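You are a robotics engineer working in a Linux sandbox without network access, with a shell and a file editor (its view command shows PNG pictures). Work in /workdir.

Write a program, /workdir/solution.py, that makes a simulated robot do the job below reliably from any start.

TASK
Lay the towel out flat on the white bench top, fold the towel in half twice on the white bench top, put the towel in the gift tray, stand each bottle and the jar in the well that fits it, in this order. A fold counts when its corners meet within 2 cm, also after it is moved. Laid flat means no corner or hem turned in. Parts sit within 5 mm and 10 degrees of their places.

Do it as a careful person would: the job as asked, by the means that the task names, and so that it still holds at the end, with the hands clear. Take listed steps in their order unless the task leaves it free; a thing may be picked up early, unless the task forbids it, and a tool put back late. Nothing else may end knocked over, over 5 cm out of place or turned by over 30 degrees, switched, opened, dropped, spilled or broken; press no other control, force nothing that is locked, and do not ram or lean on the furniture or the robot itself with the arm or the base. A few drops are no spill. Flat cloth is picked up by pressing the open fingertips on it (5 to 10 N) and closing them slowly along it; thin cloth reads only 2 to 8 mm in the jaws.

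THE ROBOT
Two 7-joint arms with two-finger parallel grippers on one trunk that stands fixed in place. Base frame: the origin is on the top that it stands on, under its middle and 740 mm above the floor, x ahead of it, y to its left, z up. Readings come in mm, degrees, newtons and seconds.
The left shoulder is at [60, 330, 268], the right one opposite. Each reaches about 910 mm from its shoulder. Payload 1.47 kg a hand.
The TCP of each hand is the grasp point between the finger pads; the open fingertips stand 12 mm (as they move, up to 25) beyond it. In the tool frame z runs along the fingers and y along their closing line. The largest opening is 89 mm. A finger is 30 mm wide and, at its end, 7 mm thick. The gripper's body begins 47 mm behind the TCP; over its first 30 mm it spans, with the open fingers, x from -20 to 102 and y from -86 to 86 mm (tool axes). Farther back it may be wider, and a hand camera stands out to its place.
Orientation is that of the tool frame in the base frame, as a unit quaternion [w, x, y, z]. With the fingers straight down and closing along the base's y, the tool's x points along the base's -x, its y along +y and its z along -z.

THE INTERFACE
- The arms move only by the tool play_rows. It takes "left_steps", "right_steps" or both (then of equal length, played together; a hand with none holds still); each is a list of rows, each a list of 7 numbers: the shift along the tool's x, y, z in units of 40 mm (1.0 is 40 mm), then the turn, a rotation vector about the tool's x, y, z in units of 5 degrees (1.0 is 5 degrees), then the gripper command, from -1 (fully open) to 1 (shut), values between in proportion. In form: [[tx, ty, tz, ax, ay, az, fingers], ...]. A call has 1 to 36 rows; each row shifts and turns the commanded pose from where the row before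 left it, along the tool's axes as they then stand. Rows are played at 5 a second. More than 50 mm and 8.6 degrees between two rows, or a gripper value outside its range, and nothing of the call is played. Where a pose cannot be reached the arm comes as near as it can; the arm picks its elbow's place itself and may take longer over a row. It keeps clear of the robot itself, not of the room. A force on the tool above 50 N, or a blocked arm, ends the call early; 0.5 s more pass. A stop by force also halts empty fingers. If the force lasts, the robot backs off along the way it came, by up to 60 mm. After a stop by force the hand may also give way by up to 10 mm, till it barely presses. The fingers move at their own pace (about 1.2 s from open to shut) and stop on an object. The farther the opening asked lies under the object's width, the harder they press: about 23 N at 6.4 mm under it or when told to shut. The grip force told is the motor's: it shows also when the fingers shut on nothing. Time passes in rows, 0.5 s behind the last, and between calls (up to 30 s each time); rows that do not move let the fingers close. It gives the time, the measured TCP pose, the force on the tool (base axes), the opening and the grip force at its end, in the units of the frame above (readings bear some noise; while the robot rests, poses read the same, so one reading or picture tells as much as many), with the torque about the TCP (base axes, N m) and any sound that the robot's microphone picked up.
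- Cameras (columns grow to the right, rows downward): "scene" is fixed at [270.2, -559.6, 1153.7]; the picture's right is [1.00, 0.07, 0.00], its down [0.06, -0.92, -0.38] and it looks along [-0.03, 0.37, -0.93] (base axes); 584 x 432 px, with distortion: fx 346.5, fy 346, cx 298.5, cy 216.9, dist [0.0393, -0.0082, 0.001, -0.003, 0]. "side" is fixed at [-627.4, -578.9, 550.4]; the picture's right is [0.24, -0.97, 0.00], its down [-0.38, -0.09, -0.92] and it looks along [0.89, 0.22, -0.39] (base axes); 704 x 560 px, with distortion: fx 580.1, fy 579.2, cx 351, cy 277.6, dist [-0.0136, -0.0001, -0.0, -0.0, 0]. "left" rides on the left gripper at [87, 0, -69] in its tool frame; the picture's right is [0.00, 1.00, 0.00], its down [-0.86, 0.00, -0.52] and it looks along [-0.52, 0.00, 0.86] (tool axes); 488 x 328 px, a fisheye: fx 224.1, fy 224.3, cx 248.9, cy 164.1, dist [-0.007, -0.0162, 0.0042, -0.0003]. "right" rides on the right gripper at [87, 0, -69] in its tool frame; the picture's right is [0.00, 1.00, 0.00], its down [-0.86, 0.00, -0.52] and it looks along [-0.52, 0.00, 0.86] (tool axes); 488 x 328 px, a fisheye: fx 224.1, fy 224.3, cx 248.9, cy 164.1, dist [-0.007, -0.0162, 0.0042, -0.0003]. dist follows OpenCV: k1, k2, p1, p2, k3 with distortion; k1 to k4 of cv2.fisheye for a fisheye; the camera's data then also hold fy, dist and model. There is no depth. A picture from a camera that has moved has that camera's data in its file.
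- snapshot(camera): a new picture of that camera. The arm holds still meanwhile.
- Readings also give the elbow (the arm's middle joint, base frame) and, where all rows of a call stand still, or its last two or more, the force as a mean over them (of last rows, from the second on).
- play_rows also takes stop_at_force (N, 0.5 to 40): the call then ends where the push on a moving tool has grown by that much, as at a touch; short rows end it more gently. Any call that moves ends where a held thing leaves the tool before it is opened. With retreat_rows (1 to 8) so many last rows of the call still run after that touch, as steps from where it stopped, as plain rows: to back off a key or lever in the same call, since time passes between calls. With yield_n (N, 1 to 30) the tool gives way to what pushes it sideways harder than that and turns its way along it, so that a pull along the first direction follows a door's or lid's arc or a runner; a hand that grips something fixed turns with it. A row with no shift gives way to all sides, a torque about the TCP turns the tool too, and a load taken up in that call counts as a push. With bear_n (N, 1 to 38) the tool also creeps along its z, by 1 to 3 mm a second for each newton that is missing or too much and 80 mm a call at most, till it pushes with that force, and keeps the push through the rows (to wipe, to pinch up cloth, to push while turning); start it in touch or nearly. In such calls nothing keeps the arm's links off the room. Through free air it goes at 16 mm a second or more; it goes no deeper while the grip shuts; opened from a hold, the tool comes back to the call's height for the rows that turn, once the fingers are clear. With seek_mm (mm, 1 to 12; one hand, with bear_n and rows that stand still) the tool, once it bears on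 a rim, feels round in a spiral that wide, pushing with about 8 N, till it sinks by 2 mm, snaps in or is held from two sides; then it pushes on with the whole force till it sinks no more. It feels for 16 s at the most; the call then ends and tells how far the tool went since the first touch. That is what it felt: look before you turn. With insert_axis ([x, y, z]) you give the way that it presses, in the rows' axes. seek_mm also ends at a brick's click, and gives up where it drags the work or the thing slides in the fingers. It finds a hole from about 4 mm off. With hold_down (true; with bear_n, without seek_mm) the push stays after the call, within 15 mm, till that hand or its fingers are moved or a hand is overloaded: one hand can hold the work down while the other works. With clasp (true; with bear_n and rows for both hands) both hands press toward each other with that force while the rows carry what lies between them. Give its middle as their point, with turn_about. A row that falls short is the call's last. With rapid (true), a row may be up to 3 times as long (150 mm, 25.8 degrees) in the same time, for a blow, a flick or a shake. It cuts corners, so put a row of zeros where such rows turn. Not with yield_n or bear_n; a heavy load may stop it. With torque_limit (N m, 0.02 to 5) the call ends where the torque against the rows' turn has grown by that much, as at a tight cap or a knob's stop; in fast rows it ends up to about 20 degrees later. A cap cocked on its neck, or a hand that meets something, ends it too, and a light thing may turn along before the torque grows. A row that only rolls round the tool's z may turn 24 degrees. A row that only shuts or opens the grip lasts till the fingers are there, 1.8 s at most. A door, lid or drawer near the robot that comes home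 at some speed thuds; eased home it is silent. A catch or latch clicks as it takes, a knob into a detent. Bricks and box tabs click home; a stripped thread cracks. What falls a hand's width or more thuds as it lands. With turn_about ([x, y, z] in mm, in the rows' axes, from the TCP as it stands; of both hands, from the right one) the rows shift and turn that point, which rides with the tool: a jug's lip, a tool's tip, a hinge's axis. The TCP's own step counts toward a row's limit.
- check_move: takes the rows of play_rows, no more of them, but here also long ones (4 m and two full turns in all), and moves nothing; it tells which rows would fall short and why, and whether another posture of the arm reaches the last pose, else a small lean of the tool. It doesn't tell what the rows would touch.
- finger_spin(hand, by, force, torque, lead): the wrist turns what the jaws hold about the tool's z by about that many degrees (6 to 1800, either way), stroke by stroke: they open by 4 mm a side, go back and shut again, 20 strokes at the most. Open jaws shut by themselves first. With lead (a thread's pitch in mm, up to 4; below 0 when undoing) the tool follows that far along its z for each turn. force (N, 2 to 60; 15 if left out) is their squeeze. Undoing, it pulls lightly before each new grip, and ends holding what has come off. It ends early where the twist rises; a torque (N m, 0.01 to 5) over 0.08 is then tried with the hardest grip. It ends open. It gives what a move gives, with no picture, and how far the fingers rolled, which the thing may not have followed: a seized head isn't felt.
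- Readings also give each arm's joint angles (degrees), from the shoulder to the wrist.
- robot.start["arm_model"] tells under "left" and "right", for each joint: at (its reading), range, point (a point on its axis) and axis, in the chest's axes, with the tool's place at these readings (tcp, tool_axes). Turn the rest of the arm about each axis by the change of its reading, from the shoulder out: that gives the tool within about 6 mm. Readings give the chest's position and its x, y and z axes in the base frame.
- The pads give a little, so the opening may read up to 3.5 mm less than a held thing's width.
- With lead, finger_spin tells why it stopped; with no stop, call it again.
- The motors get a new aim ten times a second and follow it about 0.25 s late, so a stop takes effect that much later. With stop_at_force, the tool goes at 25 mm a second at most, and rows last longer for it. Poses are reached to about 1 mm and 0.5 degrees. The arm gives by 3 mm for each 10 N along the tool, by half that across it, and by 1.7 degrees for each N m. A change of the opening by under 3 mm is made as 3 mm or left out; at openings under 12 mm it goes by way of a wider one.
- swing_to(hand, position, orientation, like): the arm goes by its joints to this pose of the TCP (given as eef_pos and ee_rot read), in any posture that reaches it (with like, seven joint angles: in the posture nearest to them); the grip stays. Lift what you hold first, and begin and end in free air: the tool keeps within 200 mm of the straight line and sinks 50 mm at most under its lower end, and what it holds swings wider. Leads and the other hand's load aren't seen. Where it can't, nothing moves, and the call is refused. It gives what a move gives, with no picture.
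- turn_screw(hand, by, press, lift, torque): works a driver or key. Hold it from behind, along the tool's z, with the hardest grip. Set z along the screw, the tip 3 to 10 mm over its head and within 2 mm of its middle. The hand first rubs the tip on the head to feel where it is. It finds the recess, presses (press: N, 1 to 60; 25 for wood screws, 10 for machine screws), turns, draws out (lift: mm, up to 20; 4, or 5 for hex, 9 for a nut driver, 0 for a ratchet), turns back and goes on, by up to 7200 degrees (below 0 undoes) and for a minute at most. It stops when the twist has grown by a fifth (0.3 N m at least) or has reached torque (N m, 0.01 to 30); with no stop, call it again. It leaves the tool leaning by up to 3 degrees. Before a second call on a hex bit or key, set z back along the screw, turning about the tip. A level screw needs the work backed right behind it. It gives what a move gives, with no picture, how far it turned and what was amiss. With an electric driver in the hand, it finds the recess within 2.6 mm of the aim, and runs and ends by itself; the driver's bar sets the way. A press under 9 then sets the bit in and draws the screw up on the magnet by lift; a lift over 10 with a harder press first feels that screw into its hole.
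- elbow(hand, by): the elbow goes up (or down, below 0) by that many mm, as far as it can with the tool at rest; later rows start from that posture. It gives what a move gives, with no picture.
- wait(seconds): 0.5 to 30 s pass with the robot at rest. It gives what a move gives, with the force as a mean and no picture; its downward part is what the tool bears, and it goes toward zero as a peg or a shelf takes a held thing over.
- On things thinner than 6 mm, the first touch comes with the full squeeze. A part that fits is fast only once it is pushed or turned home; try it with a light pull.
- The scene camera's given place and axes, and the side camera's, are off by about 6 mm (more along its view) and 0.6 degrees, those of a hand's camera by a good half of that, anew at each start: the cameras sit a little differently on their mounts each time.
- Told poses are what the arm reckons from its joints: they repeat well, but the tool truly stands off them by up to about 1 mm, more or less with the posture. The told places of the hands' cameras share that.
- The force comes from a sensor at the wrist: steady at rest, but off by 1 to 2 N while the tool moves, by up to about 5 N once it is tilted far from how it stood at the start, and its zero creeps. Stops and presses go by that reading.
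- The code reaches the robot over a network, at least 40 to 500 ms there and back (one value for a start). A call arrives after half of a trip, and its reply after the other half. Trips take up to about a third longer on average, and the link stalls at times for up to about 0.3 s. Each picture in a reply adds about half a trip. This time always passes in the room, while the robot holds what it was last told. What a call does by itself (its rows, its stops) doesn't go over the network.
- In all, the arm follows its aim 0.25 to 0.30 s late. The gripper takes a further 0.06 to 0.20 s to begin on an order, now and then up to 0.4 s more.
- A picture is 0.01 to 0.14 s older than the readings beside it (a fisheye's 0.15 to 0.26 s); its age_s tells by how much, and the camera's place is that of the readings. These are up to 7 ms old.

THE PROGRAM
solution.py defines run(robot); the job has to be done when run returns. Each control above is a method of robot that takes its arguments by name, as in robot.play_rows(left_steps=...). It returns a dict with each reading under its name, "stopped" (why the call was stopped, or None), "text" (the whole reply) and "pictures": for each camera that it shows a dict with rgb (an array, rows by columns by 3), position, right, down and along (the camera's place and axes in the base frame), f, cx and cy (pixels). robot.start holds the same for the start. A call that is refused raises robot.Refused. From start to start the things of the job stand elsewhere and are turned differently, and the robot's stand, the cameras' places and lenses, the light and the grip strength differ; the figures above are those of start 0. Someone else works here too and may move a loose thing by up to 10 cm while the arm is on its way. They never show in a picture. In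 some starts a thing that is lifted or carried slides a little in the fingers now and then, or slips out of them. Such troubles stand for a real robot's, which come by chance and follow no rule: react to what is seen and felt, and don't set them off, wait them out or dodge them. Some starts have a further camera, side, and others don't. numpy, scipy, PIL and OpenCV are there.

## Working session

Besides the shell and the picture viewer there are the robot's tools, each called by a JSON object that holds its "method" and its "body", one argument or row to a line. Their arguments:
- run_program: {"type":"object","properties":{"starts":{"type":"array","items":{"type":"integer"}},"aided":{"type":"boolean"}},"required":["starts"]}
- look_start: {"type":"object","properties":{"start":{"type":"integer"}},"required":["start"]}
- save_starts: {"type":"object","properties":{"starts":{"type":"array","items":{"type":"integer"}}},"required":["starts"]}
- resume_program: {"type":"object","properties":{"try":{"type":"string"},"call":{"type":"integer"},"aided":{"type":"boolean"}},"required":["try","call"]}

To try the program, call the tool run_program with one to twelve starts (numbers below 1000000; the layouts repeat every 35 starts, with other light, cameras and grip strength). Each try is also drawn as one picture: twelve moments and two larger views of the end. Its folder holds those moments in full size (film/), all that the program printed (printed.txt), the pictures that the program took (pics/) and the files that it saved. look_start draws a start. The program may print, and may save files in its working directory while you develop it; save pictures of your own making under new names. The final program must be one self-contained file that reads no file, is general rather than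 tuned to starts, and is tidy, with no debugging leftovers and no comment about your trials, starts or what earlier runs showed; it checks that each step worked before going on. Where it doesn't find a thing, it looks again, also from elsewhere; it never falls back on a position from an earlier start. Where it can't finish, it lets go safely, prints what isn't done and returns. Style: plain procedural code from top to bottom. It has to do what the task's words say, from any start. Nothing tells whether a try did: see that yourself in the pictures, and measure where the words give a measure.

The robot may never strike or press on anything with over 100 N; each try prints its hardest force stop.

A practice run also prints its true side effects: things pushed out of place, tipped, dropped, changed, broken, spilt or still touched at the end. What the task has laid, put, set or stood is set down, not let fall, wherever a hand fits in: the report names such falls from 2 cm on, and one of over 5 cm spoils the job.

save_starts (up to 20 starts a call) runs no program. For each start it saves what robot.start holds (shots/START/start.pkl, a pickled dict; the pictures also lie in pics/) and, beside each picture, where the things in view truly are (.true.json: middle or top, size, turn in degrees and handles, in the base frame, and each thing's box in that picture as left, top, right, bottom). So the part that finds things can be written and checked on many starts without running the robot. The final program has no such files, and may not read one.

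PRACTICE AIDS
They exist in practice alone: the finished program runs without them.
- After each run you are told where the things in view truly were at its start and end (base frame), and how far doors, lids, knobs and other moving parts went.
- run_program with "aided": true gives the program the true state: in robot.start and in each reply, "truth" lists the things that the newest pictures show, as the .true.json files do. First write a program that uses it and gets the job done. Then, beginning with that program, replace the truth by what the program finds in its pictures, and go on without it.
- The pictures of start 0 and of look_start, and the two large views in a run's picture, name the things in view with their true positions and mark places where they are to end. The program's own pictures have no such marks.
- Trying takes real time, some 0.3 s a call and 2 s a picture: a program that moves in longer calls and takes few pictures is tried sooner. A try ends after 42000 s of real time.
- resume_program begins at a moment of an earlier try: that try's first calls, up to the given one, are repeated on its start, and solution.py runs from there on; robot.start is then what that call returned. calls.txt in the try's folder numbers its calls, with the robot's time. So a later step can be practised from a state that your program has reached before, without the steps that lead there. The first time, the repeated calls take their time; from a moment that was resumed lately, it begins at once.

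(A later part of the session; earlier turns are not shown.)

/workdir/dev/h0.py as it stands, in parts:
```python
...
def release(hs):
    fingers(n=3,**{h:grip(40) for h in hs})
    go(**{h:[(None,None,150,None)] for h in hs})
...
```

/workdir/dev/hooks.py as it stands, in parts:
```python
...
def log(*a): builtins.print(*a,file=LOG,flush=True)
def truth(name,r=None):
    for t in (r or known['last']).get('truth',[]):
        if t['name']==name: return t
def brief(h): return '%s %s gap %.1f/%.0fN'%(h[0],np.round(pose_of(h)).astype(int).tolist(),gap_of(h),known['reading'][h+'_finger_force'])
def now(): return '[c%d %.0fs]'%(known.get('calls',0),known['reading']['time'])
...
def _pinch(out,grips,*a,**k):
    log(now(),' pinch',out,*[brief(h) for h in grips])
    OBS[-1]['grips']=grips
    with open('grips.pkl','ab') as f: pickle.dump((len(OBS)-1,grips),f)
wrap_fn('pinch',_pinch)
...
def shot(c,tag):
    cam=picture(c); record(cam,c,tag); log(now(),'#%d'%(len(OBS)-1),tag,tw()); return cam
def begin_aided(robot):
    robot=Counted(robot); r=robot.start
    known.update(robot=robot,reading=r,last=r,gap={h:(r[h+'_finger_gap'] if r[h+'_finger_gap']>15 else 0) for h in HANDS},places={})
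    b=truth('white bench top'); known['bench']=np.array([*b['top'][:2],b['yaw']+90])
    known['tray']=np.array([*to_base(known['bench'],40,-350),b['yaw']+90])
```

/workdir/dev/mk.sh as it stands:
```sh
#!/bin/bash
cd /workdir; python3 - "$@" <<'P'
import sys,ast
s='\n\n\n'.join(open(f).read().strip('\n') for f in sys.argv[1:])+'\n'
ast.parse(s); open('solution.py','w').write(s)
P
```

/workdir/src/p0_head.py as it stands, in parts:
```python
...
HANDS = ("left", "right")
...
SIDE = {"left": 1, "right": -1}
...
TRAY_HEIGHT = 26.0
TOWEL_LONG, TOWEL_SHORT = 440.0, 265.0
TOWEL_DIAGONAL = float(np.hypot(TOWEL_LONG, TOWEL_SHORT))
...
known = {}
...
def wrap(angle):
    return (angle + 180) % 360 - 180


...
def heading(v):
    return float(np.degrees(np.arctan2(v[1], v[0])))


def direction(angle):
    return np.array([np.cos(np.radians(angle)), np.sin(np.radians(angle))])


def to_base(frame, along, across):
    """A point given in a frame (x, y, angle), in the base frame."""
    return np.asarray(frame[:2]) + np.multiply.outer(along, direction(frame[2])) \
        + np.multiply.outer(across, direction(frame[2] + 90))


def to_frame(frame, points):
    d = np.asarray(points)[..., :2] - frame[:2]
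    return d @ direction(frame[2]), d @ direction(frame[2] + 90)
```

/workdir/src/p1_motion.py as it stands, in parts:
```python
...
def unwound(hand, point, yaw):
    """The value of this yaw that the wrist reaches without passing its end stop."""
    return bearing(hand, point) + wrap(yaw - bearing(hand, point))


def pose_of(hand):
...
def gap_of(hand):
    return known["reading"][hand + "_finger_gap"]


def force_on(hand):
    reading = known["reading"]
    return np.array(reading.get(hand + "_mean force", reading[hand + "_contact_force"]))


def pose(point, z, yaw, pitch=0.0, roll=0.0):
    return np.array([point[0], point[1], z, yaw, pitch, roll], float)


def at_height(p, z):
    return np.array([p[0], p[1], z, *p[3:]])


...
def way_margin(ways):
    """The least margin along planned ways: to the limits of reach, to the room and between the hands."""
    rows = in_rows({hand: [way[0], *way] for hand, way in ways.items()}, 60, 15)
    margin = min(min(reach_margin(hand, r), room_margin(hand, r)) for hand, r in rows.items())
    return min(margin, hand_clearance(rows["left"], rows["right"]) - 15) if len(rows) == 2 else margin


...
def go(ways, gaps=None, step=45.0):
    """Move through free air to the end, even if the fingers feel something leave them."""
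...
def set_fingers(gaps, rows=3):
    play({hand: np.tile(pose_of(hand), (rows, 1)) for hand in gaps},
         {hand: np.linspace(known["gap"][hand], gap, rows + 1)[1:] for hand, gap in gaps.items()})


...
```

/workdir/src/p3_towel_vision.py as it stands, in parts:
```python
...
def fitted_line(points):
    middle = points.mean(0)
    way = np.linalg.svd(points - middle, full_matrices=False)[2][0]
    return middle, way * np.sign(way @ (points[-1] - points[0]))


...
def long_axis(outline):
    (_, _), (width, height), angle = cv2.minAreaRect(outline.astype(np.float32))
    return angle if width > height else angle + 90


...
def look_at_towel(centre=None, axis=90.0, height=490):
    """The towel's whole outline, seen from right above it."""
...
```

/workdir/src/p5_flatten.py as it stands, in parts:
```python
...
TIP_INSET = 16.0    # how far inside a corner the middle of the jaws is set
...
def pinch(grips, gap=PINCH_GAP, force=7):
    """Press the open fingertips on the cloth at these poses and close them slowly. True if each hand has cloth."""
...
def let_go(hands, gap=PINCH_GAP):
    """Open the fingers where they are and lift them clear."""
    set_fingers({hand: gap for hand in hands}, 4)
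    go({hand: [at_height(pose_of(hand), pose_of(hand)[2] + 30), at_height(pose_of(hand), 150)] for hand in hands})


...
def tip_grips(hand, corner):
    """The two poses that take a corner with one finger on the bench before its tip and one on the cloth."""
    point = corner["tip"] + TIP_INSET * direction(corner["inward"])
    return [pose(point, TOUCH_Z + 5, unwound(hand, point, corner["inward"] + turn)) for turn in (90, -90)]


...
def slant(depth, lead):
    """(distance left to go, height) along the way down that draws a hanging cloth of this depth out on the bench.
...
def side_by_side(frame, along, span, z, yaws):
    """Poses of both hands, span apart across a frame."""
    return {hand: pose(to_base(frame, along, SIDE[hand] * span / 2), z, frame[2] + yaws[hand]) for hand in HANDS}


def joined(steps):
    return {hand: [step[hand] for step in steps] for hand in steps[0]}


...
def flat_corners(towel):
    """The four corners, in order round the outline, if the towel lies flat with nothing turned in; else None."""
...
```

```bash
cd /workdir; for d in runs/012_*; do echo $d; grep -v let_go $d/log.txt | cut -c1-130; done; python3 tools/obsview.py view/a.png 6 280 all runs/012_*
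```

```text
runs/012_start13
[c3 7s] #0 look area 0.31 True ([[312, 445, 3], [397, 529, 3], [220, 607, 3], [284, 377, 14]], 0.3, 95.0)
[c8 24s]  pinch True l [226, 627, 52, 218, 0, 0] gap 3.2/28N
[c15 49s] #1 look area 0.58 True ([[392, 494, 9], [394, 318, 3], [352, 47, 3], [356, 195, 3]], 0.57, 31.0)
[c20 70s]  pinch True l [306, 435, 51, 56, 0, 0] gap 6.1/4N r [360, 33, 50, 167, 0, 0] gap 6.5/8N
[c24 78s]  span 413 l [320, 452, 490, 45, 0, 0] gap 6.1/4N r [319, 28, 490, 158, 0, 0] gap 6.5/8N
[c30 97s] #2 look area 0.79 True ([[339, 489, 7], [318, 370, 3], [245, 44, 3], [499, 101, 4]], 0.76, 22.0)
[c35 118s]  pinch True l [333, 484, 50, -22, 0, 0] gap 3.6/4N r [485, 110, 48, 71, 0, 0] gap 4.0/28N
[c39 126s]  span 406 l [320, 447, 490, -45, 0, 0] gap 3.6/4N r [320, 33, 490, 45, 0, 0] gap 4.0/28N
[c45 143s] #3 look area 1.02 True ([[550, 443, 14], [282, 441, 3], [285, 4, 3], [558, 17, 3]], 1.0, 14.0)
FLAT True
runs/012_start18
[c3 6s] #0 look area 0.30 True ([[316, -106, 3], [412, -27, 4], [231, 84, 3], [283, -158, 18]], 0.3, 81.0)
[c8 26s]  pinch True r [284, -152, 54, 179, 0, 0] gap 4.8/3N
[c15 47s] #1 look area 0.52 True ([[410, -40, 3], [508, -210, 3], [423, 201, 3], [434, 272, 7]], 0.5, 27.0)
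[c20 65s]  pinch True l [356, 182, 54, 76, 0, 0] gap 6.1/3N r [499, -198, 50, 41, 0, 0] gap 6.5/4N
[c24 72s]  span 418 l [340, 214, 490, 45, 0, 0] gap 6.1/4N r [340, -213, 489, 17, 0, 0] gap 6.5/4N
[c30 86s] #2 look area 0.42 True ([[437, -67, 6], [298, -222, 3], [367, 181, 3], [407, 233, 10]], 0.41, 37.0)
[c35 104s]  pinch True l [300, 203, 53, 39, 0, 0] gap 6.1/3N r [424, -64, 50, 85, 0, 0] gap 2.4/24N
[c45 118s]  span 390 l [341, 198, 490, 11, 0, 0] gap 6.1/3N r [341, -199, 490, 45, 0, 0] gap 2.4/24N
[c51 133s] #3 look area 0.42 True ([[573, -197, 4], [334, -93, 11], [519, 166, 7], [561, 191, 29]], 0.42, 53.0)
[c56 152s]  pinch True l [565, 199, 56, 9, 0, 0] gap 6.5/4N r [352, -89, 49, 85, 0, 0] gap 7.1/9N
[c60 159s]  span 412 l [340, 210, 490, 45, 0, 0] gap 6.1/4N r [341, -211, 490, 135, 0, 0] gap 6.8/8N
[c66 176s] #4 look area 0.51 True ([[500, -116, 7], [259, -221, 12], [348, 169, 3], [284, 199, 16]], 0.5, 45.0)
[c71 197s]  pinch True l [487, -108, 49, -103, 0, 0] gap 2.4/24N r [274, -207, 50, -42, 0, 0] gap 7.5/7N
[c75 204s]  span 225 l [340, 118, 490, -37, 0, 0] gap 2.4/24N r [342, -117, 490, 23, 0, 0] gap 7.1/7N
[c81 222s] #5 look area 1.00 True ([[628, 118, 11], [637, -142, 11], [213, -169, 8], [203, 106, 3]], 0.99, 14.0)
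FLAT True
runs/012_start27
[c3 6s] #0 look area 0.35 True ([[291, -91, 3], [386, -9, 3], [184, 122, 3], [232, -136, 14]], 0.36, 91.0)
[c8 23s]  pinch True r [192, 105, 50, 32, 0, 0] gap 4.0/25N
[c15 43s] #1 look area 0.49 True ([[460, -207, 10], [471, -102, 7], [425, 292, 3], [305, 61, 3]], 0.5, 27.0)
[c20 63s]  pinch True l [422, 277, 50, -15, 0, 0] gap 4.0/25N r [320, 67, 48, 108, 0, 0] gap 5.5/6N
[c24 70s]  span 220 l [341, 117, 490, 14, 0, 0] gap 4.0/25N r [342, -114, 489, 136, 0, 0] gap 5.1/5N
[c30 85s] #2 look area 0.93 True ([[561, -125, 3], [605, 143, 3], [184, 137, 3], [197, -127, 11]], 0.91, 23.0)
[c35 106s]  pinch True l [551, -115, 48, -140, 0, 0] gap 4.8/3N r [202, -116, 50, -38, 0, 0] gap 4.4/25N
[c39 116s]  span 389 l [340, 201, 489, -45, 0, 0] gap 3.2/25N r [339, -201, 490, 45, 0, 0] gap 4.4/25N
[c45 133s] #3 look area 1.00 True ([[587, 209, 3], [318, 218, 3], [314, -219, 3], [585, -214, 8]], 0.98, 9.0)
FLAT True
```

View /workdir/view/a.png

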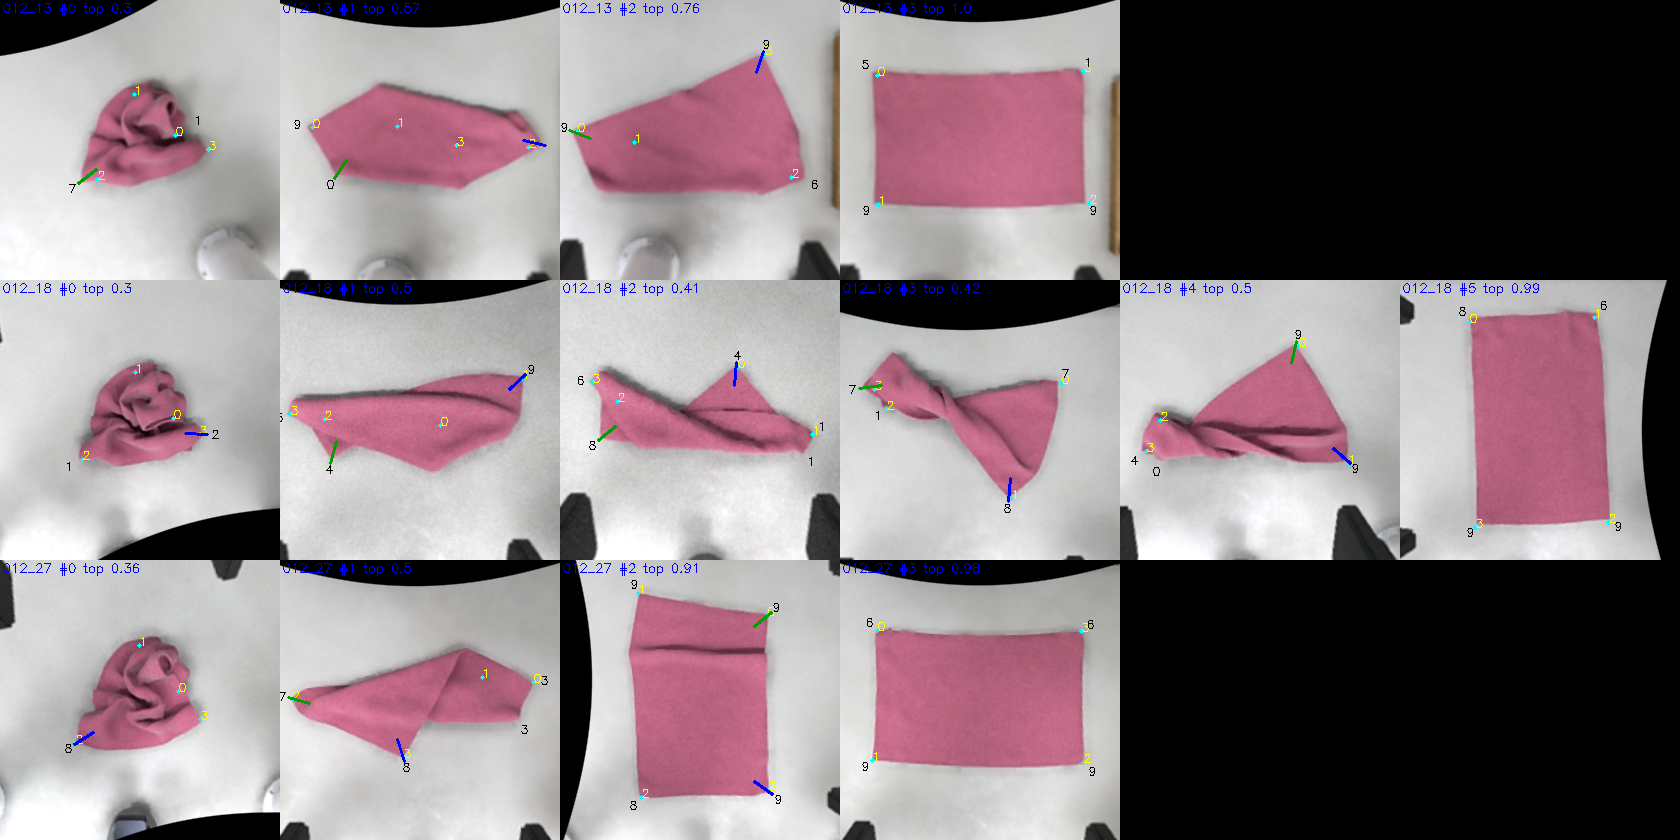

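```bash
cd /workdir
sed -i 's/TOWEL_LONG, TOWEL_SHORT = 440.0, 265.0/TOWEL_LONG, TOWEL_SHORT = 440.0, 272.0/' src/p0_head.py
cat > dev/e8.py <<'E'
def arc(a,b,rise,hold=0.0):
    out=[]
    for part,h in ((0.08,.22),(0.42,1),(0.6,1),(0.92,0.25),(1,0)):
        p=a+part*(b-a); p[2]+=h*rise; out.append(p)
    return out
def fold1(C,sense,twist=1,zend=38):
    tips=np.array([c['tip'] for c in C]); ctr=tips.mean(0)
    ang=wrap(2*(long_axis(tips)-90))/2; F=np.array([*ctr,ang])
    def corner(al,ac): return max(C,key=lambda c:al*to_frame(F,c['tip'])[0]+ac*to_frame(F,c['tip'])[1])
    grips={};ways={}
    for h in HANDS:
        a,b=corner(-sense,SIDE[h]),corner(sense,SIDE[h]); best=(-1e9,)
        for g in tip_grips(h,a):
            e=pose(b['tip']+TIP_INSET*direction(b['inward']),zend,g[3]+twist*wrap(b['inward']-a['inward']))
            w=arc(g,e,95); m=way_margin({h:[g]+w})-abs(g[3]+e[3])/20
            if m>best[0]: best=(m,g,w)
        grips[h],ways[h]=best[1:]
    log(grips,ways['left'][-1],ways['right'][-1])
    pinch(grips)
    go({h:ways[h][:3] for h in HANDS},step=25); shot('side','s')
    go({h:ways[h][3:] for h in HANDS},step=20); shot('side','s'); shot('left','h')
    let_go(HANDS)
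    return look_at_towel(to_base(F,sense*68,0),F[2]+90,400)
def run(robot):
    begin_aided(robot)
    t=look_at_towel(np.array([446.,0]),90); C=flat_corners(t)
    log([c['tip'] for c in C])
    fold1(C,-1)
E
dev/mk.sh src/p*.py dev/hooks.py dev/e8.py
```

```text
(no output)
```

{"method": "resume_program", "body": {
  "try": "012_start27",
  "call": 45,
  "aided": true
}}

```text
start 27: the program ran to its end; ended at 168 s after 16 calls; force stops 0; side effects: none; picture: runs/013_start27/film.png
truly, at the start (base frame, mm): towel middle [295.0, -22.0, 19.0], its own corners [[291.0, -91.0, 3.0], [386.0, -9.0, 3.0], [184.0, 122.0, 3.0], [232.0, -136.0, 14.0]], 36% lying open; white bench top top [320.0, -250.0, 0.0], turned -90.0 degrees; tray top [328.0, -600.0, 5.0], turned -90.0 degrees; round conditioner bottle middle [305.0, -801.0, 44.0], turned -13.0 degrees; small shampoo bottle middle [417.0, -817.0, 51.0], turned -90.0 degrees; small mask jar middle [84.0, -781.0, 23.0], turned -1.0 degrees
truly, at the end (base frame, mm): towel middle [377.0, 38.0, 9.0], its own corners [[334.0, 224.0, 35.0], [334.0, 220.0, 3.0], [325.0, -192.0, 3.0], [329.0, -124.0, 19.0]], 42% lying open; white bench top top [320.0, -250.0, 0.0], turned -90.0 degrees; tray top [328.0, -600.0, 5.0], turned -90.0 degrees; round conditioner bottle middle [305.0, -801.0, 44.0], turned -13.0 degrees; small shampoo bottle middle [417.0, -817.0, 51.0], turned -90.0 degrees; small mask jar middle [84.0, -781.0, 23.0], turned -1.0 degrees; gift tray middle [360.0, -600.0, 13.0], turned -90.0 degrees
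```

```bash
cd /workdir; cat runs/013_*/log.txt | cut -c1-250; python3 tools/obsview.py view/a.png 4 380 all runs/013_start27:1,2,3,4
```

```text
[c2 135s] #0 look area 0.98 True ([[587, 209, 3], [318, 218, 3], [314, -219, 3], [585, -214, 8]], 0.98, 9.0)
[array([ 583.5, -217.7]), array([588. , 211.5]), array([318.1, 218.3]), array([ 310.6, -218.9])]
{'left': array([576.4, 200.6,  33. , -46.8,   0. ,   0. ]), 'right': array([ 571.7, -206.8,   33. ,   47.1,    0. ,    0. ])} [328.3 206.   38.   39.8   0.    0. ] [ 321.4 -207.1   38.   -42.6    0.     0. ]
[c7 154s]  pinch True l [576, 197, 49, -47, 0, -1] gap 3.6/25N r [571, -203, 48, 47, 0, 0] gap 4.4/25N
[c9 157s] #1 s ([[426, 198, 107], [333, 216, 3], [330, -215, 3], [424, -202, 115]], 0.49, 121.0)
[c11 160s] #2 s ([[334, 198, 18], [329, 215, 4], [327, -214, 3], [327, -201, 24]], 0.43, 31.0)
[c12 160s] #3 h ([[334, 198, 18], [329, 215, 4], [327, -214, 3], [327, -201, 24]], 0.43, 31.0)
[c12 160s]  let_go l [334, 197, 43, 38, 0, -1] gap 4.8/25N r [327, -198, 43, -41, 0, 1] gap 7.2/25N
[c16 168s] #4 look area 0.40 True ([[334, 224, 35], [334, 220, 3], [325, -192, 3], [329, -124, 19]], 0.42, 41.0)
```

View /workdir/view/a.png

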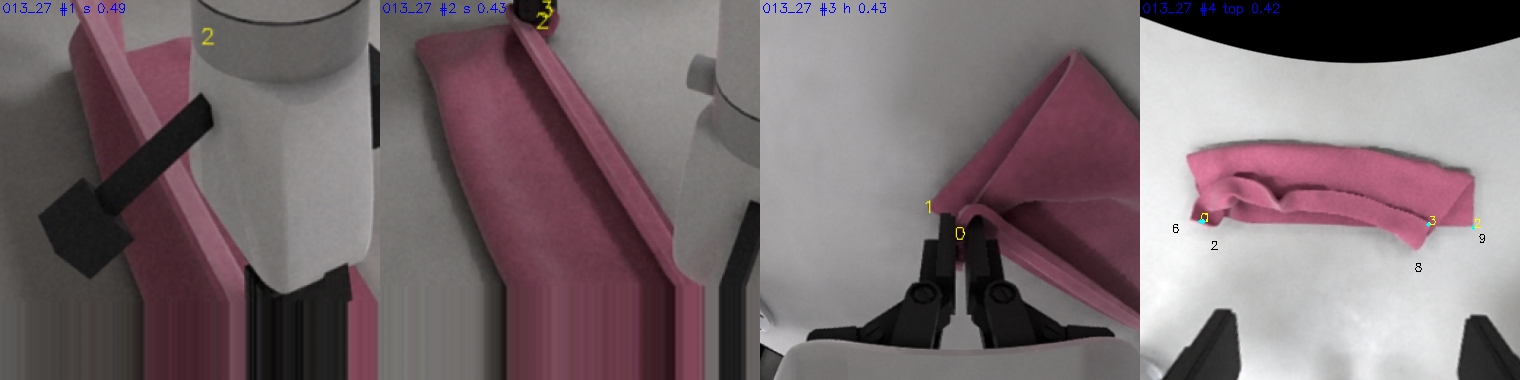

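```bash
cd /workdir && cat > dev/e9.py <<'E'
def run(robot):
    begin_aided(robot)
    known['gap']={h:0 for h in HANDS}
    set_fingers({h:46 for h in HANDS},4); log(*[brief(h) for h in HANDS]); shot('left','h'); shot('right','h')
    go({h:[at_height(pose_of(h),75)] for h in HANDS}); shot('left','h'); shot('right','h')
    go({h:[at_height(pose_of(h),150)] for h in HANDS}); shot('left','h'); shot('right','h')
E
dev/mk.sh src/p*.py dev/hooks.py dev/e9.py; sed -n 54,59p runs/013_start27/calls.txt
```

```text
54 157.3 s snapshot
55 159.8 s play_rows
56 160.0 s snapshot
57 160.4 s snapshot
58 163.2 s play_rows
59 164.6 s play_rows
```

{"method": "resume_program", "body": {
  "try": "013_start27",
  "call": 56,
  "aided": true
}}

```text
start 27: the program ran to its end; ended at 167 s after 9 calls; force stops 0; side effects: none; picture: runs/014_start27/film.png
truly, at the start (base frame, mm): towel middle [295.0, -22.0, 19.0], its own corners [[291.0, -91.0, 3.0], [386.0, -9.0, 3.0], [184.0, 122.0, 3.0], [232.0, -136.0, 14.0]], 36% lying open; white bench top top [320.0, -250.0, 0.0], turned -90.0 degrees; tray top [328.0, -600.0, 5.0], turned -90.0 degrees; round conditioner bottle middle [305.0, -801.0, 44.0], turned -13.0 degrees; small shampoo bottle middle [417.0, -817.0, 51.0], turned -90.0 degrees; small mask jar middle [84.0, -781.0, 23.0], turned -1.0 degrees
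truly, at the end (base frame, mm): towel middle [378.0, 37.0, 10.0], its own corners [[333.0, 224.0, 35.0], [335.0, 221.0, 3.0], [326.0, -192.0, 3.0], [324.0, -123.0, 19.0]], 42% lying open; white bench top top [320.0, -250.0, 0.0], turned -90.0 degrees; tray top [328.0, -600.0, 5.0], turned -90.0 degrees; round conditioner bottle middle [305.0, -801.0, 44.0], turned -13.0 degrees; small shampoo bottle middle [417.0, -817.0, 51.0], turned -90.0 degrees; small mask jar middle [84.0, -781.0, 23.0], turned -1.0 degrees; gift tray middle [360.0, -600.0, 13.0], turned -90.0 degrees
```

```bash
cd /workdir; cat runs/014_*/log.txt | cut -c1-250; python3 tools/obsview.py view/a.png 6 280 all runs/014_start27
```

```text
l [328, 214, 38, 41, 0, 1] gap 45.6/0N r [320, -214, 38, -44, 0, -1] gap 46.0/0N
[c2 163s] #0 h ([[333, 210, 28], [337, 212, 3], [326, -192, 3], [324, -123, 19]], 0.41, 41.0)
[c3 163s] #1 h ([[333, 210, 28], [337, 212, 3], [326, -192, 3], [324, -123, 19]], 0.41, 41.0)
[c5 165s] #2 h ([[333, 224, 35], [335, 221, 3], [326, -192, 3], [324, -123, 19]], 0.42, 40.0)
[c6 165s] #3 h ([[333, 224, 35], [335, 221, 3], [326, -192, 3], [324, -123, 19]], 0.42, 40.0)
[c8 166s] #4 h ([[333, 224, 35], [335, 221, 3], [326, -192, 3], [324, -123, 19]], 0.42, 40.0)
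[c9 166s] #5 h ([[333, 224, 35], [335, 221, 3], [326, -192, 3], [324, -123, 19]], 0.42, 40.0)
```

View /workdir/view/a.png

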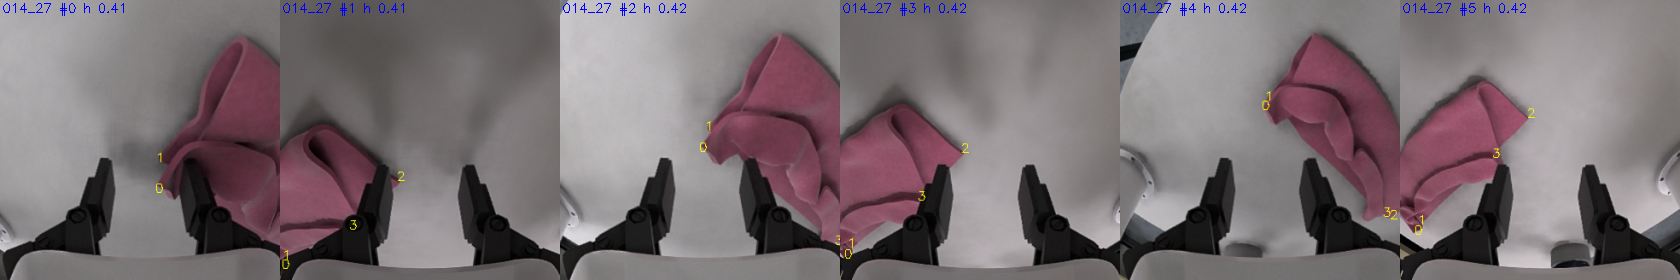

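```bash
cd /workdir
python3 - <<'E'
s=open('dev/hooks.py').read()
s=s.replace("""def brief(h): return '%s %s gap %.1f/%.0fN'%(h[0],np.round(pose_of(h)).astype(int).tolist(),gap_of(h),known['reading'][h+'_finger_force'])""",
"""def brief(h): return '%s %s gap %.1f/%.0fN F%s'%(h[0],np.round(pose_of(h)[:4]).astype(int).tolist(),gap_of(h),known['reading'][h+'_finger_force'],np.round(force_on(h)).astype(int).tolist())""")
s=s.replace("    OBS[-1]['grips']=grips\n","")
open('dev/hooks.py','w').write(s)
E
cat > dev/e8.py <<'E'
def frame_of(tips):
    return np.array([*tips.mean(0),wrap(2*(long_axis(tips)-90))/2])
def run(robot):
    begin_aided(robot)
    t=look_at_towel(np.array([446.,0]),90); C=flat_corners(t)
    tips=np.array([c['tip'] for c in C]); F=frame_of(tips); log(tips,F)
    yaws={'left':-90,'right':90}
    yaws={'left':90,'right':-90}
    grips=side_by_side(F,0,432-44,33,yaws)
    log(way_margin({h:[g] for h,g in grips.items()}))
    pinch(grips,50); shot('left','h')
    span=432-44
    go(joined([side_by_side(F,0,span,165,yaws),side_by_side(F,60,span,165,yaws)]),step=25); shot('side','s'); shot('left','h'); log(*[brief(h) for h in HANDS])
    go(joined([side_by_side(F,-130+back,span,z,yaws) for back,z in slant(115,50)]),step=20); shot('left','h')
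    let_go(HANDS)
    look_at_towel(to_base(F,-70,0),F[2]+90,400)
E
dev/mk.sh src/p*.py dev/hooks.py dev/e8.py
```

```text
(no output)
```

{"method": "resume_program", "body": {
  "try": "012_start27",
  "call": 45,
  "aided": true
}}

```text
start 27: the program ran to its end; ended at 170 s after 17 calls; force stops 0; side effects: none; picture: runs/015_start27/film.png
truly, at the start (base frame, mm): towel middle [295.0, -22.0, 19.0], its own corners [[291.0, -91.0, 3.0], [386.0, -9.0, 3.0], [184.0, 122.0, 3.0], [232.0, -136.0, 14.0]], 36% lying open; white bench top top [320.0, -250.0, 0.0], turned -90.0 degrees; tray top [328.0, -600.0, 5.0], turned -90.0 degrees; round conditioner bottle middle [305.0, -801.0, 44.0], turned -13.0 degrees; small shampoo bottle middle [417.0, -817.0, 51.0], turned -90.0 degrees; small mask jar middle [84.0, -781.0, 23.0], turned -1.0 degrees
truly, at the end (base frame, mm): towel middle [385.0, -3.0, 7.0], its own corners [[458.0, 207.0, 6.0], [450.0, 203.0, 3.0], [432.0, -218.0, 3.0], [445.0, -214.0, 11.0]], 50% lying open; white bench top top [320.0, -250.0, 0.0], turned -90.0 degrees; tray top [328.0, -600.0, 5.0], turned -90.0 degrees; round conditioner bottle middle [305.0, -801.0, 44.0], turned -13.0 degrees; small shampoo bottle middle [417.0, -817.0, 51.0], turned -90.0 degrees; small mask jar middle [84.0, -781.0, 23.0], turned -1.0 degrees; gift tray middle [360.0, -600.0, 13.0], turned -90.0 degrees
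```

```bash
cd /workdir; cat runs/015_*/log.txt | cut -c1-250; python3 tools/obsview.py view/a.png 5 330 all runs/015_start27:1,2,3,4,5
```

```text
[c2 135s] #0 look area 0.97 True ([[587, 209, 3], [318, 218, 3], [314, -219, 3], [585, -214, 8]], 0.98, 9.0)
[[ 583.4 -218.3]
 [ 588.3  209. ]
 [ 318.1  217. ]
 [ 310.5 -219.5]] [450.1  -2.9  -1. ]
174.01157290997918
[c7 154s]  pinch True l [453, 192, 49, 89] gap 4.4/25N F[0, 0, 0] r [447, -197, 50, -91] gap 4.4/25N F[0, 0, 0]
[c8 154s] #1 h ([[568, 215, 3], [336, 215, 3], [332, -218, 3], [563, -219, 8]], 0.91, 40.0)
[c10 157s] #2 s ([[523, 210, 20], [505, 208, 18], [487, -220, 23], [518, -215, 21]], 0.15, 156.0)
[c11 157s] #3 h ([[523, 210, 20], [505, 208, 18], [497, -221, 22], [521, -216, 22]], 0.14, 156.0)
l [515, 189, 165, 89] gap 4.4/25N F[0, 0, 0] r [507, -198, 165, -91] gap 4.4/25N F[0, 0, 0]
[c13 161s] #4 h ([[441, 214, 6], [434, 210, 3], [425, -221, 3], [438, -217, 12]], 0.49, 26.0)
[c13 161s]  let_go l [324, 193, 35, 89] gap 4.8/25N F[1, 0, 3] r [318, -194, 36, -91] gap 4.8/25N F[2, 0, 4]
[c17 169s] #5 look area 0.51 True ([[458, 207, 6], [450, 203, 3], [432, -218, 3], [445, -214, 11]], 0.5, 20.0)
```

View /workdir/view/a.png

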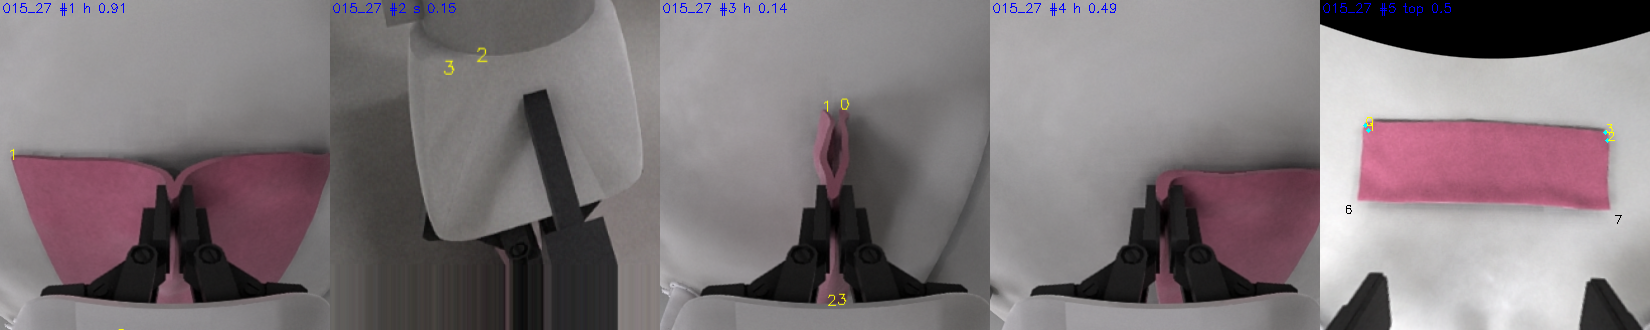

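```bash
cd /workdir
cat > dev/e9.py <<'E'
def frame_of(tips):
    return np.array([*tips.mean(0),wrap(2*(long_axis(tips)-90))/2])
def mism():
    c=np.array(truth('towel')['own_corners']); return round(max(np.linalg.norm(a-b) for a,b in itertools.combinations(c,2)))
def run(robot):
    begin_aided(robot)
    t=look_at_towel(np.array([385.,0]),90,400)
    (cx,cy),(w,h),a=cv2.minAreaRect(t['outline'].astype(np.float32)); F=frame_of(t['outline']); F[:2]=t['centre']; log(F,cx,cy,w,h)
    H='right'
    g=pose(to_base(F,0,8),36,F[2])
    pinch({H:g},60); shot(H,'h')
    go({H:[at_height(g,260),pose(to_base(F,0,110),260,F[2])]},step=25); shot(H,'h'); log(brief(H))
    go({H:[pose(to_base(F,0,-170+back),z+3,F[2]) for back,z in slant(205,70)]},step=20); shot(H,'h')
    let_go([H],60)
    t=look_at_towel(to_base(F,0,-80),F[2]+90,350); log(mism(),cv2.minAreaRect(t['outline'].astype(np.float32)))
    F=frame_of(t['outline']); F[:2]=t['centre']; end=to_frame(F,t['outline'])[1].min()
    g=pose(to_base(F,0,end+22),40,F[2])
    pinch({H:g},70); shot(H,'h')
    go({H:[at_height(g,260)]},step=25); shot(H,'h'); log(brief(H)); shot('side','s')
E
dev/mk.sh src/p*.py dev/hooks.py dev/e9.py
```

```text
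(no output)
```

{"method": "resume_program", "body": {
  "try": "015_start27",
  "call": 62,
  "aided": true
}}

```text
start 27: the program ran to its end; ended at 216 s after 25 calls; force stops 0; side effects: gt towel is still touched; picture: runs/016_start27/film.png
truly, at the start (base frame, mm): towel middle [295.0, -22.0, 19.0], its own corners [[291.0, -91.0, 3.0], [386.0, -9.0, 3.0], [184.0, 122.0, 3.0], [232.0, -136.0, 14.0]], 36% lying open; white bench top top [320.0, -250.0, 0.0], turned -90.0 degrees; tray top [328.0, -600.0, 5.0], turned -90.0 degrees; round conditioner bottle middle [305.0, -801.0, 44.0], turned -13.0 degrees; small shampoo bottle middle [417.0, -817.0, 51.0], turned -90.0 degrees; small mask jar middle [84.0, -781.0, 23.0], turned -1.0 degrees
truly, at the end (base frame, mm): towel middle [388.0, -174.0, 142.0], its own corners [[477.0, -158.0, 79.0], [446.0, -172.0, 49.0], [444.0, -182.0, 17.0], [451.0, -191.0, 27.0]], 7% lying open; white bench top top [320.0, -250.0, 0.0], turned -90.0 degrees; tray top [328.0, -600.0, 5.0], turned -90.0 degrees; round conditioner bottle middle [305.0, -801.0, 44.0], turned -13.0 degrees; small shampoo bottle middle [417.0, -817.0, 51.0], turned -90.0 degrees; small mask jar middle [84.0, -781.0, 23.0], turned -1.0 degrees
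```

```bash
cd /workdir; cat runs/016_*/log.txt | cut -c1-250; R=200 python3 tools/obsview.py view/a.png 4 330 all runs/016_start27
```

```text
[c2 171s] #0 look area 0.51 True ([[458, 207, 6], [450, 203, 3], [432, -218, 3], [445, -214, 11]], 0.5, 20.0)
[388.7  -2.6  -2.1] 389.3080749511719 -3.94317626953125 443.52117919921875 146.82785034179688
[c7 184s]  pinch True r [388, 6, 51, -2] gap 11.6/22N F[0, 0, 0]
[c8 184s] #1 h ([[459, 187, 6], [452, 184, 3], [433, -202, 3], [445, -197, 12]], 0.45, 51.0)
[c10 188s] #2 h ([[474, 107, 58], [449, 100, 46], [437, 89, 15], [456, 85, 32]], 0.08, 254.0)
r [394, 107, 260, -2] gap 11.6/22N F[1, 0, -1]
[c12 194s] #3 h ([[471, 4, 8], [452, 12, 11], [434, 40, 3], [463, 2, 3]], 0.26, 42.0)
[c12 194s]  let_go r [384, -173, 40, -2] gap 12.0/23N F[0, 2, 6]
[c16 201s] #4 look area 0.28 True ([[471, 13, 8], [452, 21, 10], [434, 48, 3], [463, 11, 3]], 0.27, 38.0)
51 ((391.9525451660156, -75.64189910888672), (245.70333862304688, 160.6267547607422), 88.799560546875)
[c21 212s]  pinch True r [389, -176, 58, -1] gap 9.1/20N F[0, 0, -1]
[c22 212s] #5 h ([[474, -20, 7], [453, -1, 11], [435, 28, 3], [464, -10, 3]], 0.25, 59.0)
[c24 215s] #6 h ([[476, -159, 78], [445, -173, 49], [443, -182, 17], [449, -194, 27]], 0.07, 257.0)
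r [390, -177, 260, -1] gap 9.1/21N F[0, 0, -1]
[c25 215s] #7 s ([[477, -155, 79], [446, -171, 49], [446, -181, 17], [454, -189, 28]], 0.07, 257.0)
```

View /workdir/view/a.png

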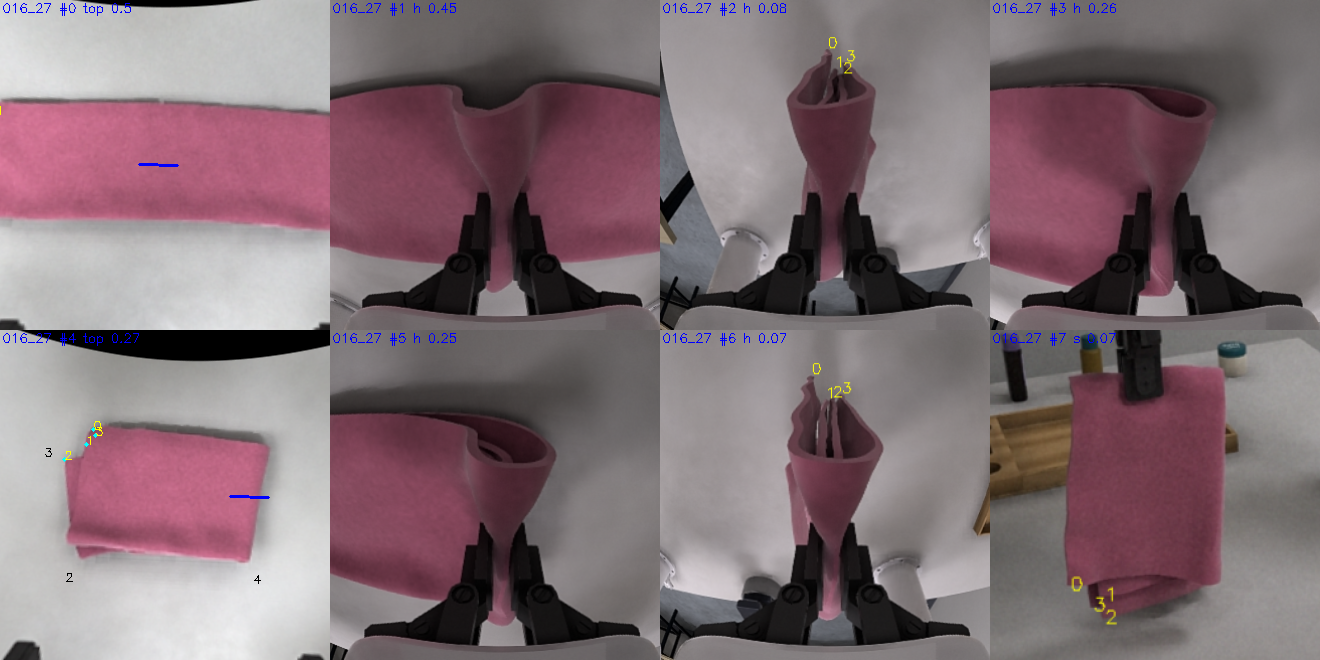

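```bash
cd /workdir
cat > dev/f0.py <<'E'
def box_of(t,near):
    """frame with the axis nearest to 'near', (depth,width), from lines fitted to the outline"""
    (cx,cy),(w,h),a=cv2.minAreaRect(t['outline'].astype(np.float32))
    F=np.array([cx,cy,near+wrap(4*(a-near))/4])
    for _ in range(2):
        al,ac=to_frame(F,t['outline']); A,B=abs(al).max(),abs(ac).max()
        sides=[(s*al>A-22)&(abs(ac)<B-25) for s in (1,-1)]+[(s*ac>B-22)&(abs(al)<A-25) for s in (1,-1)]
        L=[fitted_line(t['outline'][m]) for m in sides]
        da=np.average([wrap(4*(heading(l[1])-F[2]))/4 for l in L],weights=[m.sum()**2 for m in sides])
        pa=[np.median(al[m]) for m in sides[:2]]; pc=[np.median(ac[m]) for m in sides[2:]]
        F=np.array([*to_base(F,sum(pa)/2,sum(pc)/2),F[2]+da])
    return F,pa[0]-pa[1],pc[0]-pc[1]
def mism():
    c=np.array(truth('towel')['own_corners']); return [round(np.linalg.norm((c[i]-c[j])[:2])) for i,j in ((0,1),(2,3),(0,3),(1,2),(0,2),(1,3))]
def hands_at(F,al,span,z,yaws):
    d=side_by_side(F,al,span,z,yaws)
    for h in HANDS: d[h][3]=unwound(h,d[h],d[h][3])
    return d
def hang_fold(F,depth,width,trail,bias,gap,centre,lead=50,inset=20):
    yaws={'left':90,'right':-90}; span=width-2*inset; d=depth/2
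    grips=hands_at(F,trail*bias,span,34,yaws); log('margin',way_margin({h:[g] for h,g in grips.items()}))
    pinch(grips,gap); shot('left','h')
    lay=joined([hands_at(F,centre+trail*(back-d/2+12),span,z,yaws) for back,z in slant(d-gap/2+8,lead)]); log('margin',way_margin(lay))
    go(joined([hands_at(F,0,span,lay['left'][0][2]+12,yaws)]),step=25)
    go({h:lay[h][:1]*5 for h in HANDS},step=25); shot('left','h'); log(*[brief(h) for h in HANDS])
    go(lay,step=20); shot('left','h')
    let_go(HANDS,gap)
    return to_base(F,centre,0)
E
cat > dev/e9.py <<'E'
def run(robot):
    begin_aided(robot)
    t=look_at_towel(np.array([422.,-25]),0)
    F,d,w=box_of(t,0); log(F,d,w)
    c=hang_fold(F,d,w,1,4,50,0)
    t=look_at_towel(c,90,400); log(mism())
    F,d,w=box_of(t,90); log(F,d,w)
    c=hang_fold(F,d,w,1,6,60,0)
    t=look_at_towel(c,0,350); log(mism(),box_of(t,0))
E
dev/mk.sh src/p*.py dev/hooks.py dev/f0.py dev/e9.py
```

```text
(no output)
```

{"method": "resume_program", "body": {
  "try": "012_start18",
  "call": 81,
  "aided": true
}}

```text
start 18: the program crashed; ended at 262 s after 17 calls; force stops 0; side effects: none; picture: runs/017_start18/film.png
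truly, at the start (base frame, mm): towel middle [321.0, -37.0, 22.0], its own corners [[316.0, -106.0, 3.0], [412.0, -27.0, 4.0], [231.0, 84.0, 3.0], [283.0, -158.0, 18.0]], 30% lying open; white bench top top [320.0, -250.0, 0.0], turned -90.0 degrees; tray top [328.0, -600.0, 5.0], turned -90.0 degrees; round conditioner bottle middle [378.0, -819.0, 44.0], turned -2.0 degrees; small shampoo bottle middle [271.0, -837.0, 51.0], turned -91.0 degrees; small mask jar middle [181.0, -782.0, 23.0], turned 159.0 degrees
truly, at the end (base frame, mm): towel middle [425.0, -26.0, 6.0], its own corners [[526.0, 109.0, 16.0], [519.0, -163.0, 16.0], [531.0, -156.0, 3.0], [518.0, 117.0, 10.0]], 51% lying open; white bench top top [320.0, -250.0, 0.0], turned -90.0 degrees; tray top [328.0, -600.0, 5.0], turned -90.0 degrees; round conditioner bottle middle [378.0, -819.0, 44.0], turned -2.0 degrees; small shampoo bottle middle [271.0, -837.0, 51.0], turned -91.0 degrees; small mask jar middle [181.0, -782.0, 23.0], turned 159.0 degrees
Traceback (most recent call last):
  File "solution.py", line 864, in run
    c=hang_fold(F,d,w,1,6,60,0)
  File "solution.py", line 848, in hang_fold
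    pinch(grips,gap); shot('left','h')
    ~~~~~^^^^^^^^^^^
  File "solution.py", line 804, in g
    out=f(*a,**k); after(out,*a,**k); return out
  File "solution.py", line 524, in pinch
    travel({hand: at_height(p, 130) for hand, p in grips.items()}, {hand: gap for hand in grips}, 130)
    ~~~~~~^^^^^^^^^^^^^^^^^^^^^^^^^^^^^^^^^^^^^^^^^^^^^^^^^^^^^^^^^^^^^^^^^^^^^^^^^^^^^^^^^^^^^^^^^^^^
  File "solution.py", line 274, in travel
    go(leg, gaps)
    ~~^^^^^^^^^^^
  File "solution.py", line 218, in go
    stopped = move(ways, gaps, step)
  File "solution.py", line 209, in move
    stopped = play({hand: r[:36] for hand, r in rows.items()}, gaps, **options)
  File "solution.py", line 193, in play
    raise Trouble("the hands would meet")
<run_path>.Trouble: the hands would meet
```

```bash
cd /workdir; cat runs/017_*/log.txt | cut -c1-250; R=240 python3 tools/obsview.py view/a.png 5 300 all runs/017_start18
```

```text
[c2 223s] #0 look area 0.97 True ([[628, 118, 11], [637, -142, 11], [213, -169, 8], [203, 106, 3]], 0.99, 14.0)
[426.3 -28.7   2.6] 433.16086187419944 269.56348798905685
margin 90.56348798905685
[c7 244s]  pinch True l [425, 86, 49, 92] gap 4.4/24N F[0, 0, 0] r [436, -144, 50, -87] gap 10.9/24N F[0, 0, 0]
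[c8 244s] #1 h ([[619, 116, 11], [614, -155, 11], [236, -169, 8], [225, 106, 3]], 0.93, 40.0)
margin 43.371066958082
[c11 250s] #2 h ([[611, 113, 15], [605, -154, 30], [578, -148, 11], [589, 120, 13]], 0.08, 228.0)
l [585, 94, 240, 93] gap 4.4/24N F[0, 0, -1] r [595, -135, 239, -88] gap 10.9/24N F[0, 1, 0]
[c13 254s] #3 h ([[526, 109, 16], [519, -163, 16], [530, -157, 3], [517, 117, 11]], 0.48, 23.0)
[c13 254s]  let_go l [325, 83, 34, 92] gap 4.4/24N F[1, 0, 3] r [336, -148, 33, -87] gap 10.9/24N F[1, 0, 3]
[c17 262s] #4 look area 0.52 True ([[526, 109, 16], [519, -163, 16], [531, -156, 3], [518, 117, 10]], 0.51, 22.0)
[272, 273, 11, 14, 265, 280]
[425.5 -26.2  91.4] 284.56738898886454 219.60903548754834
margin -16.758765076837264
```

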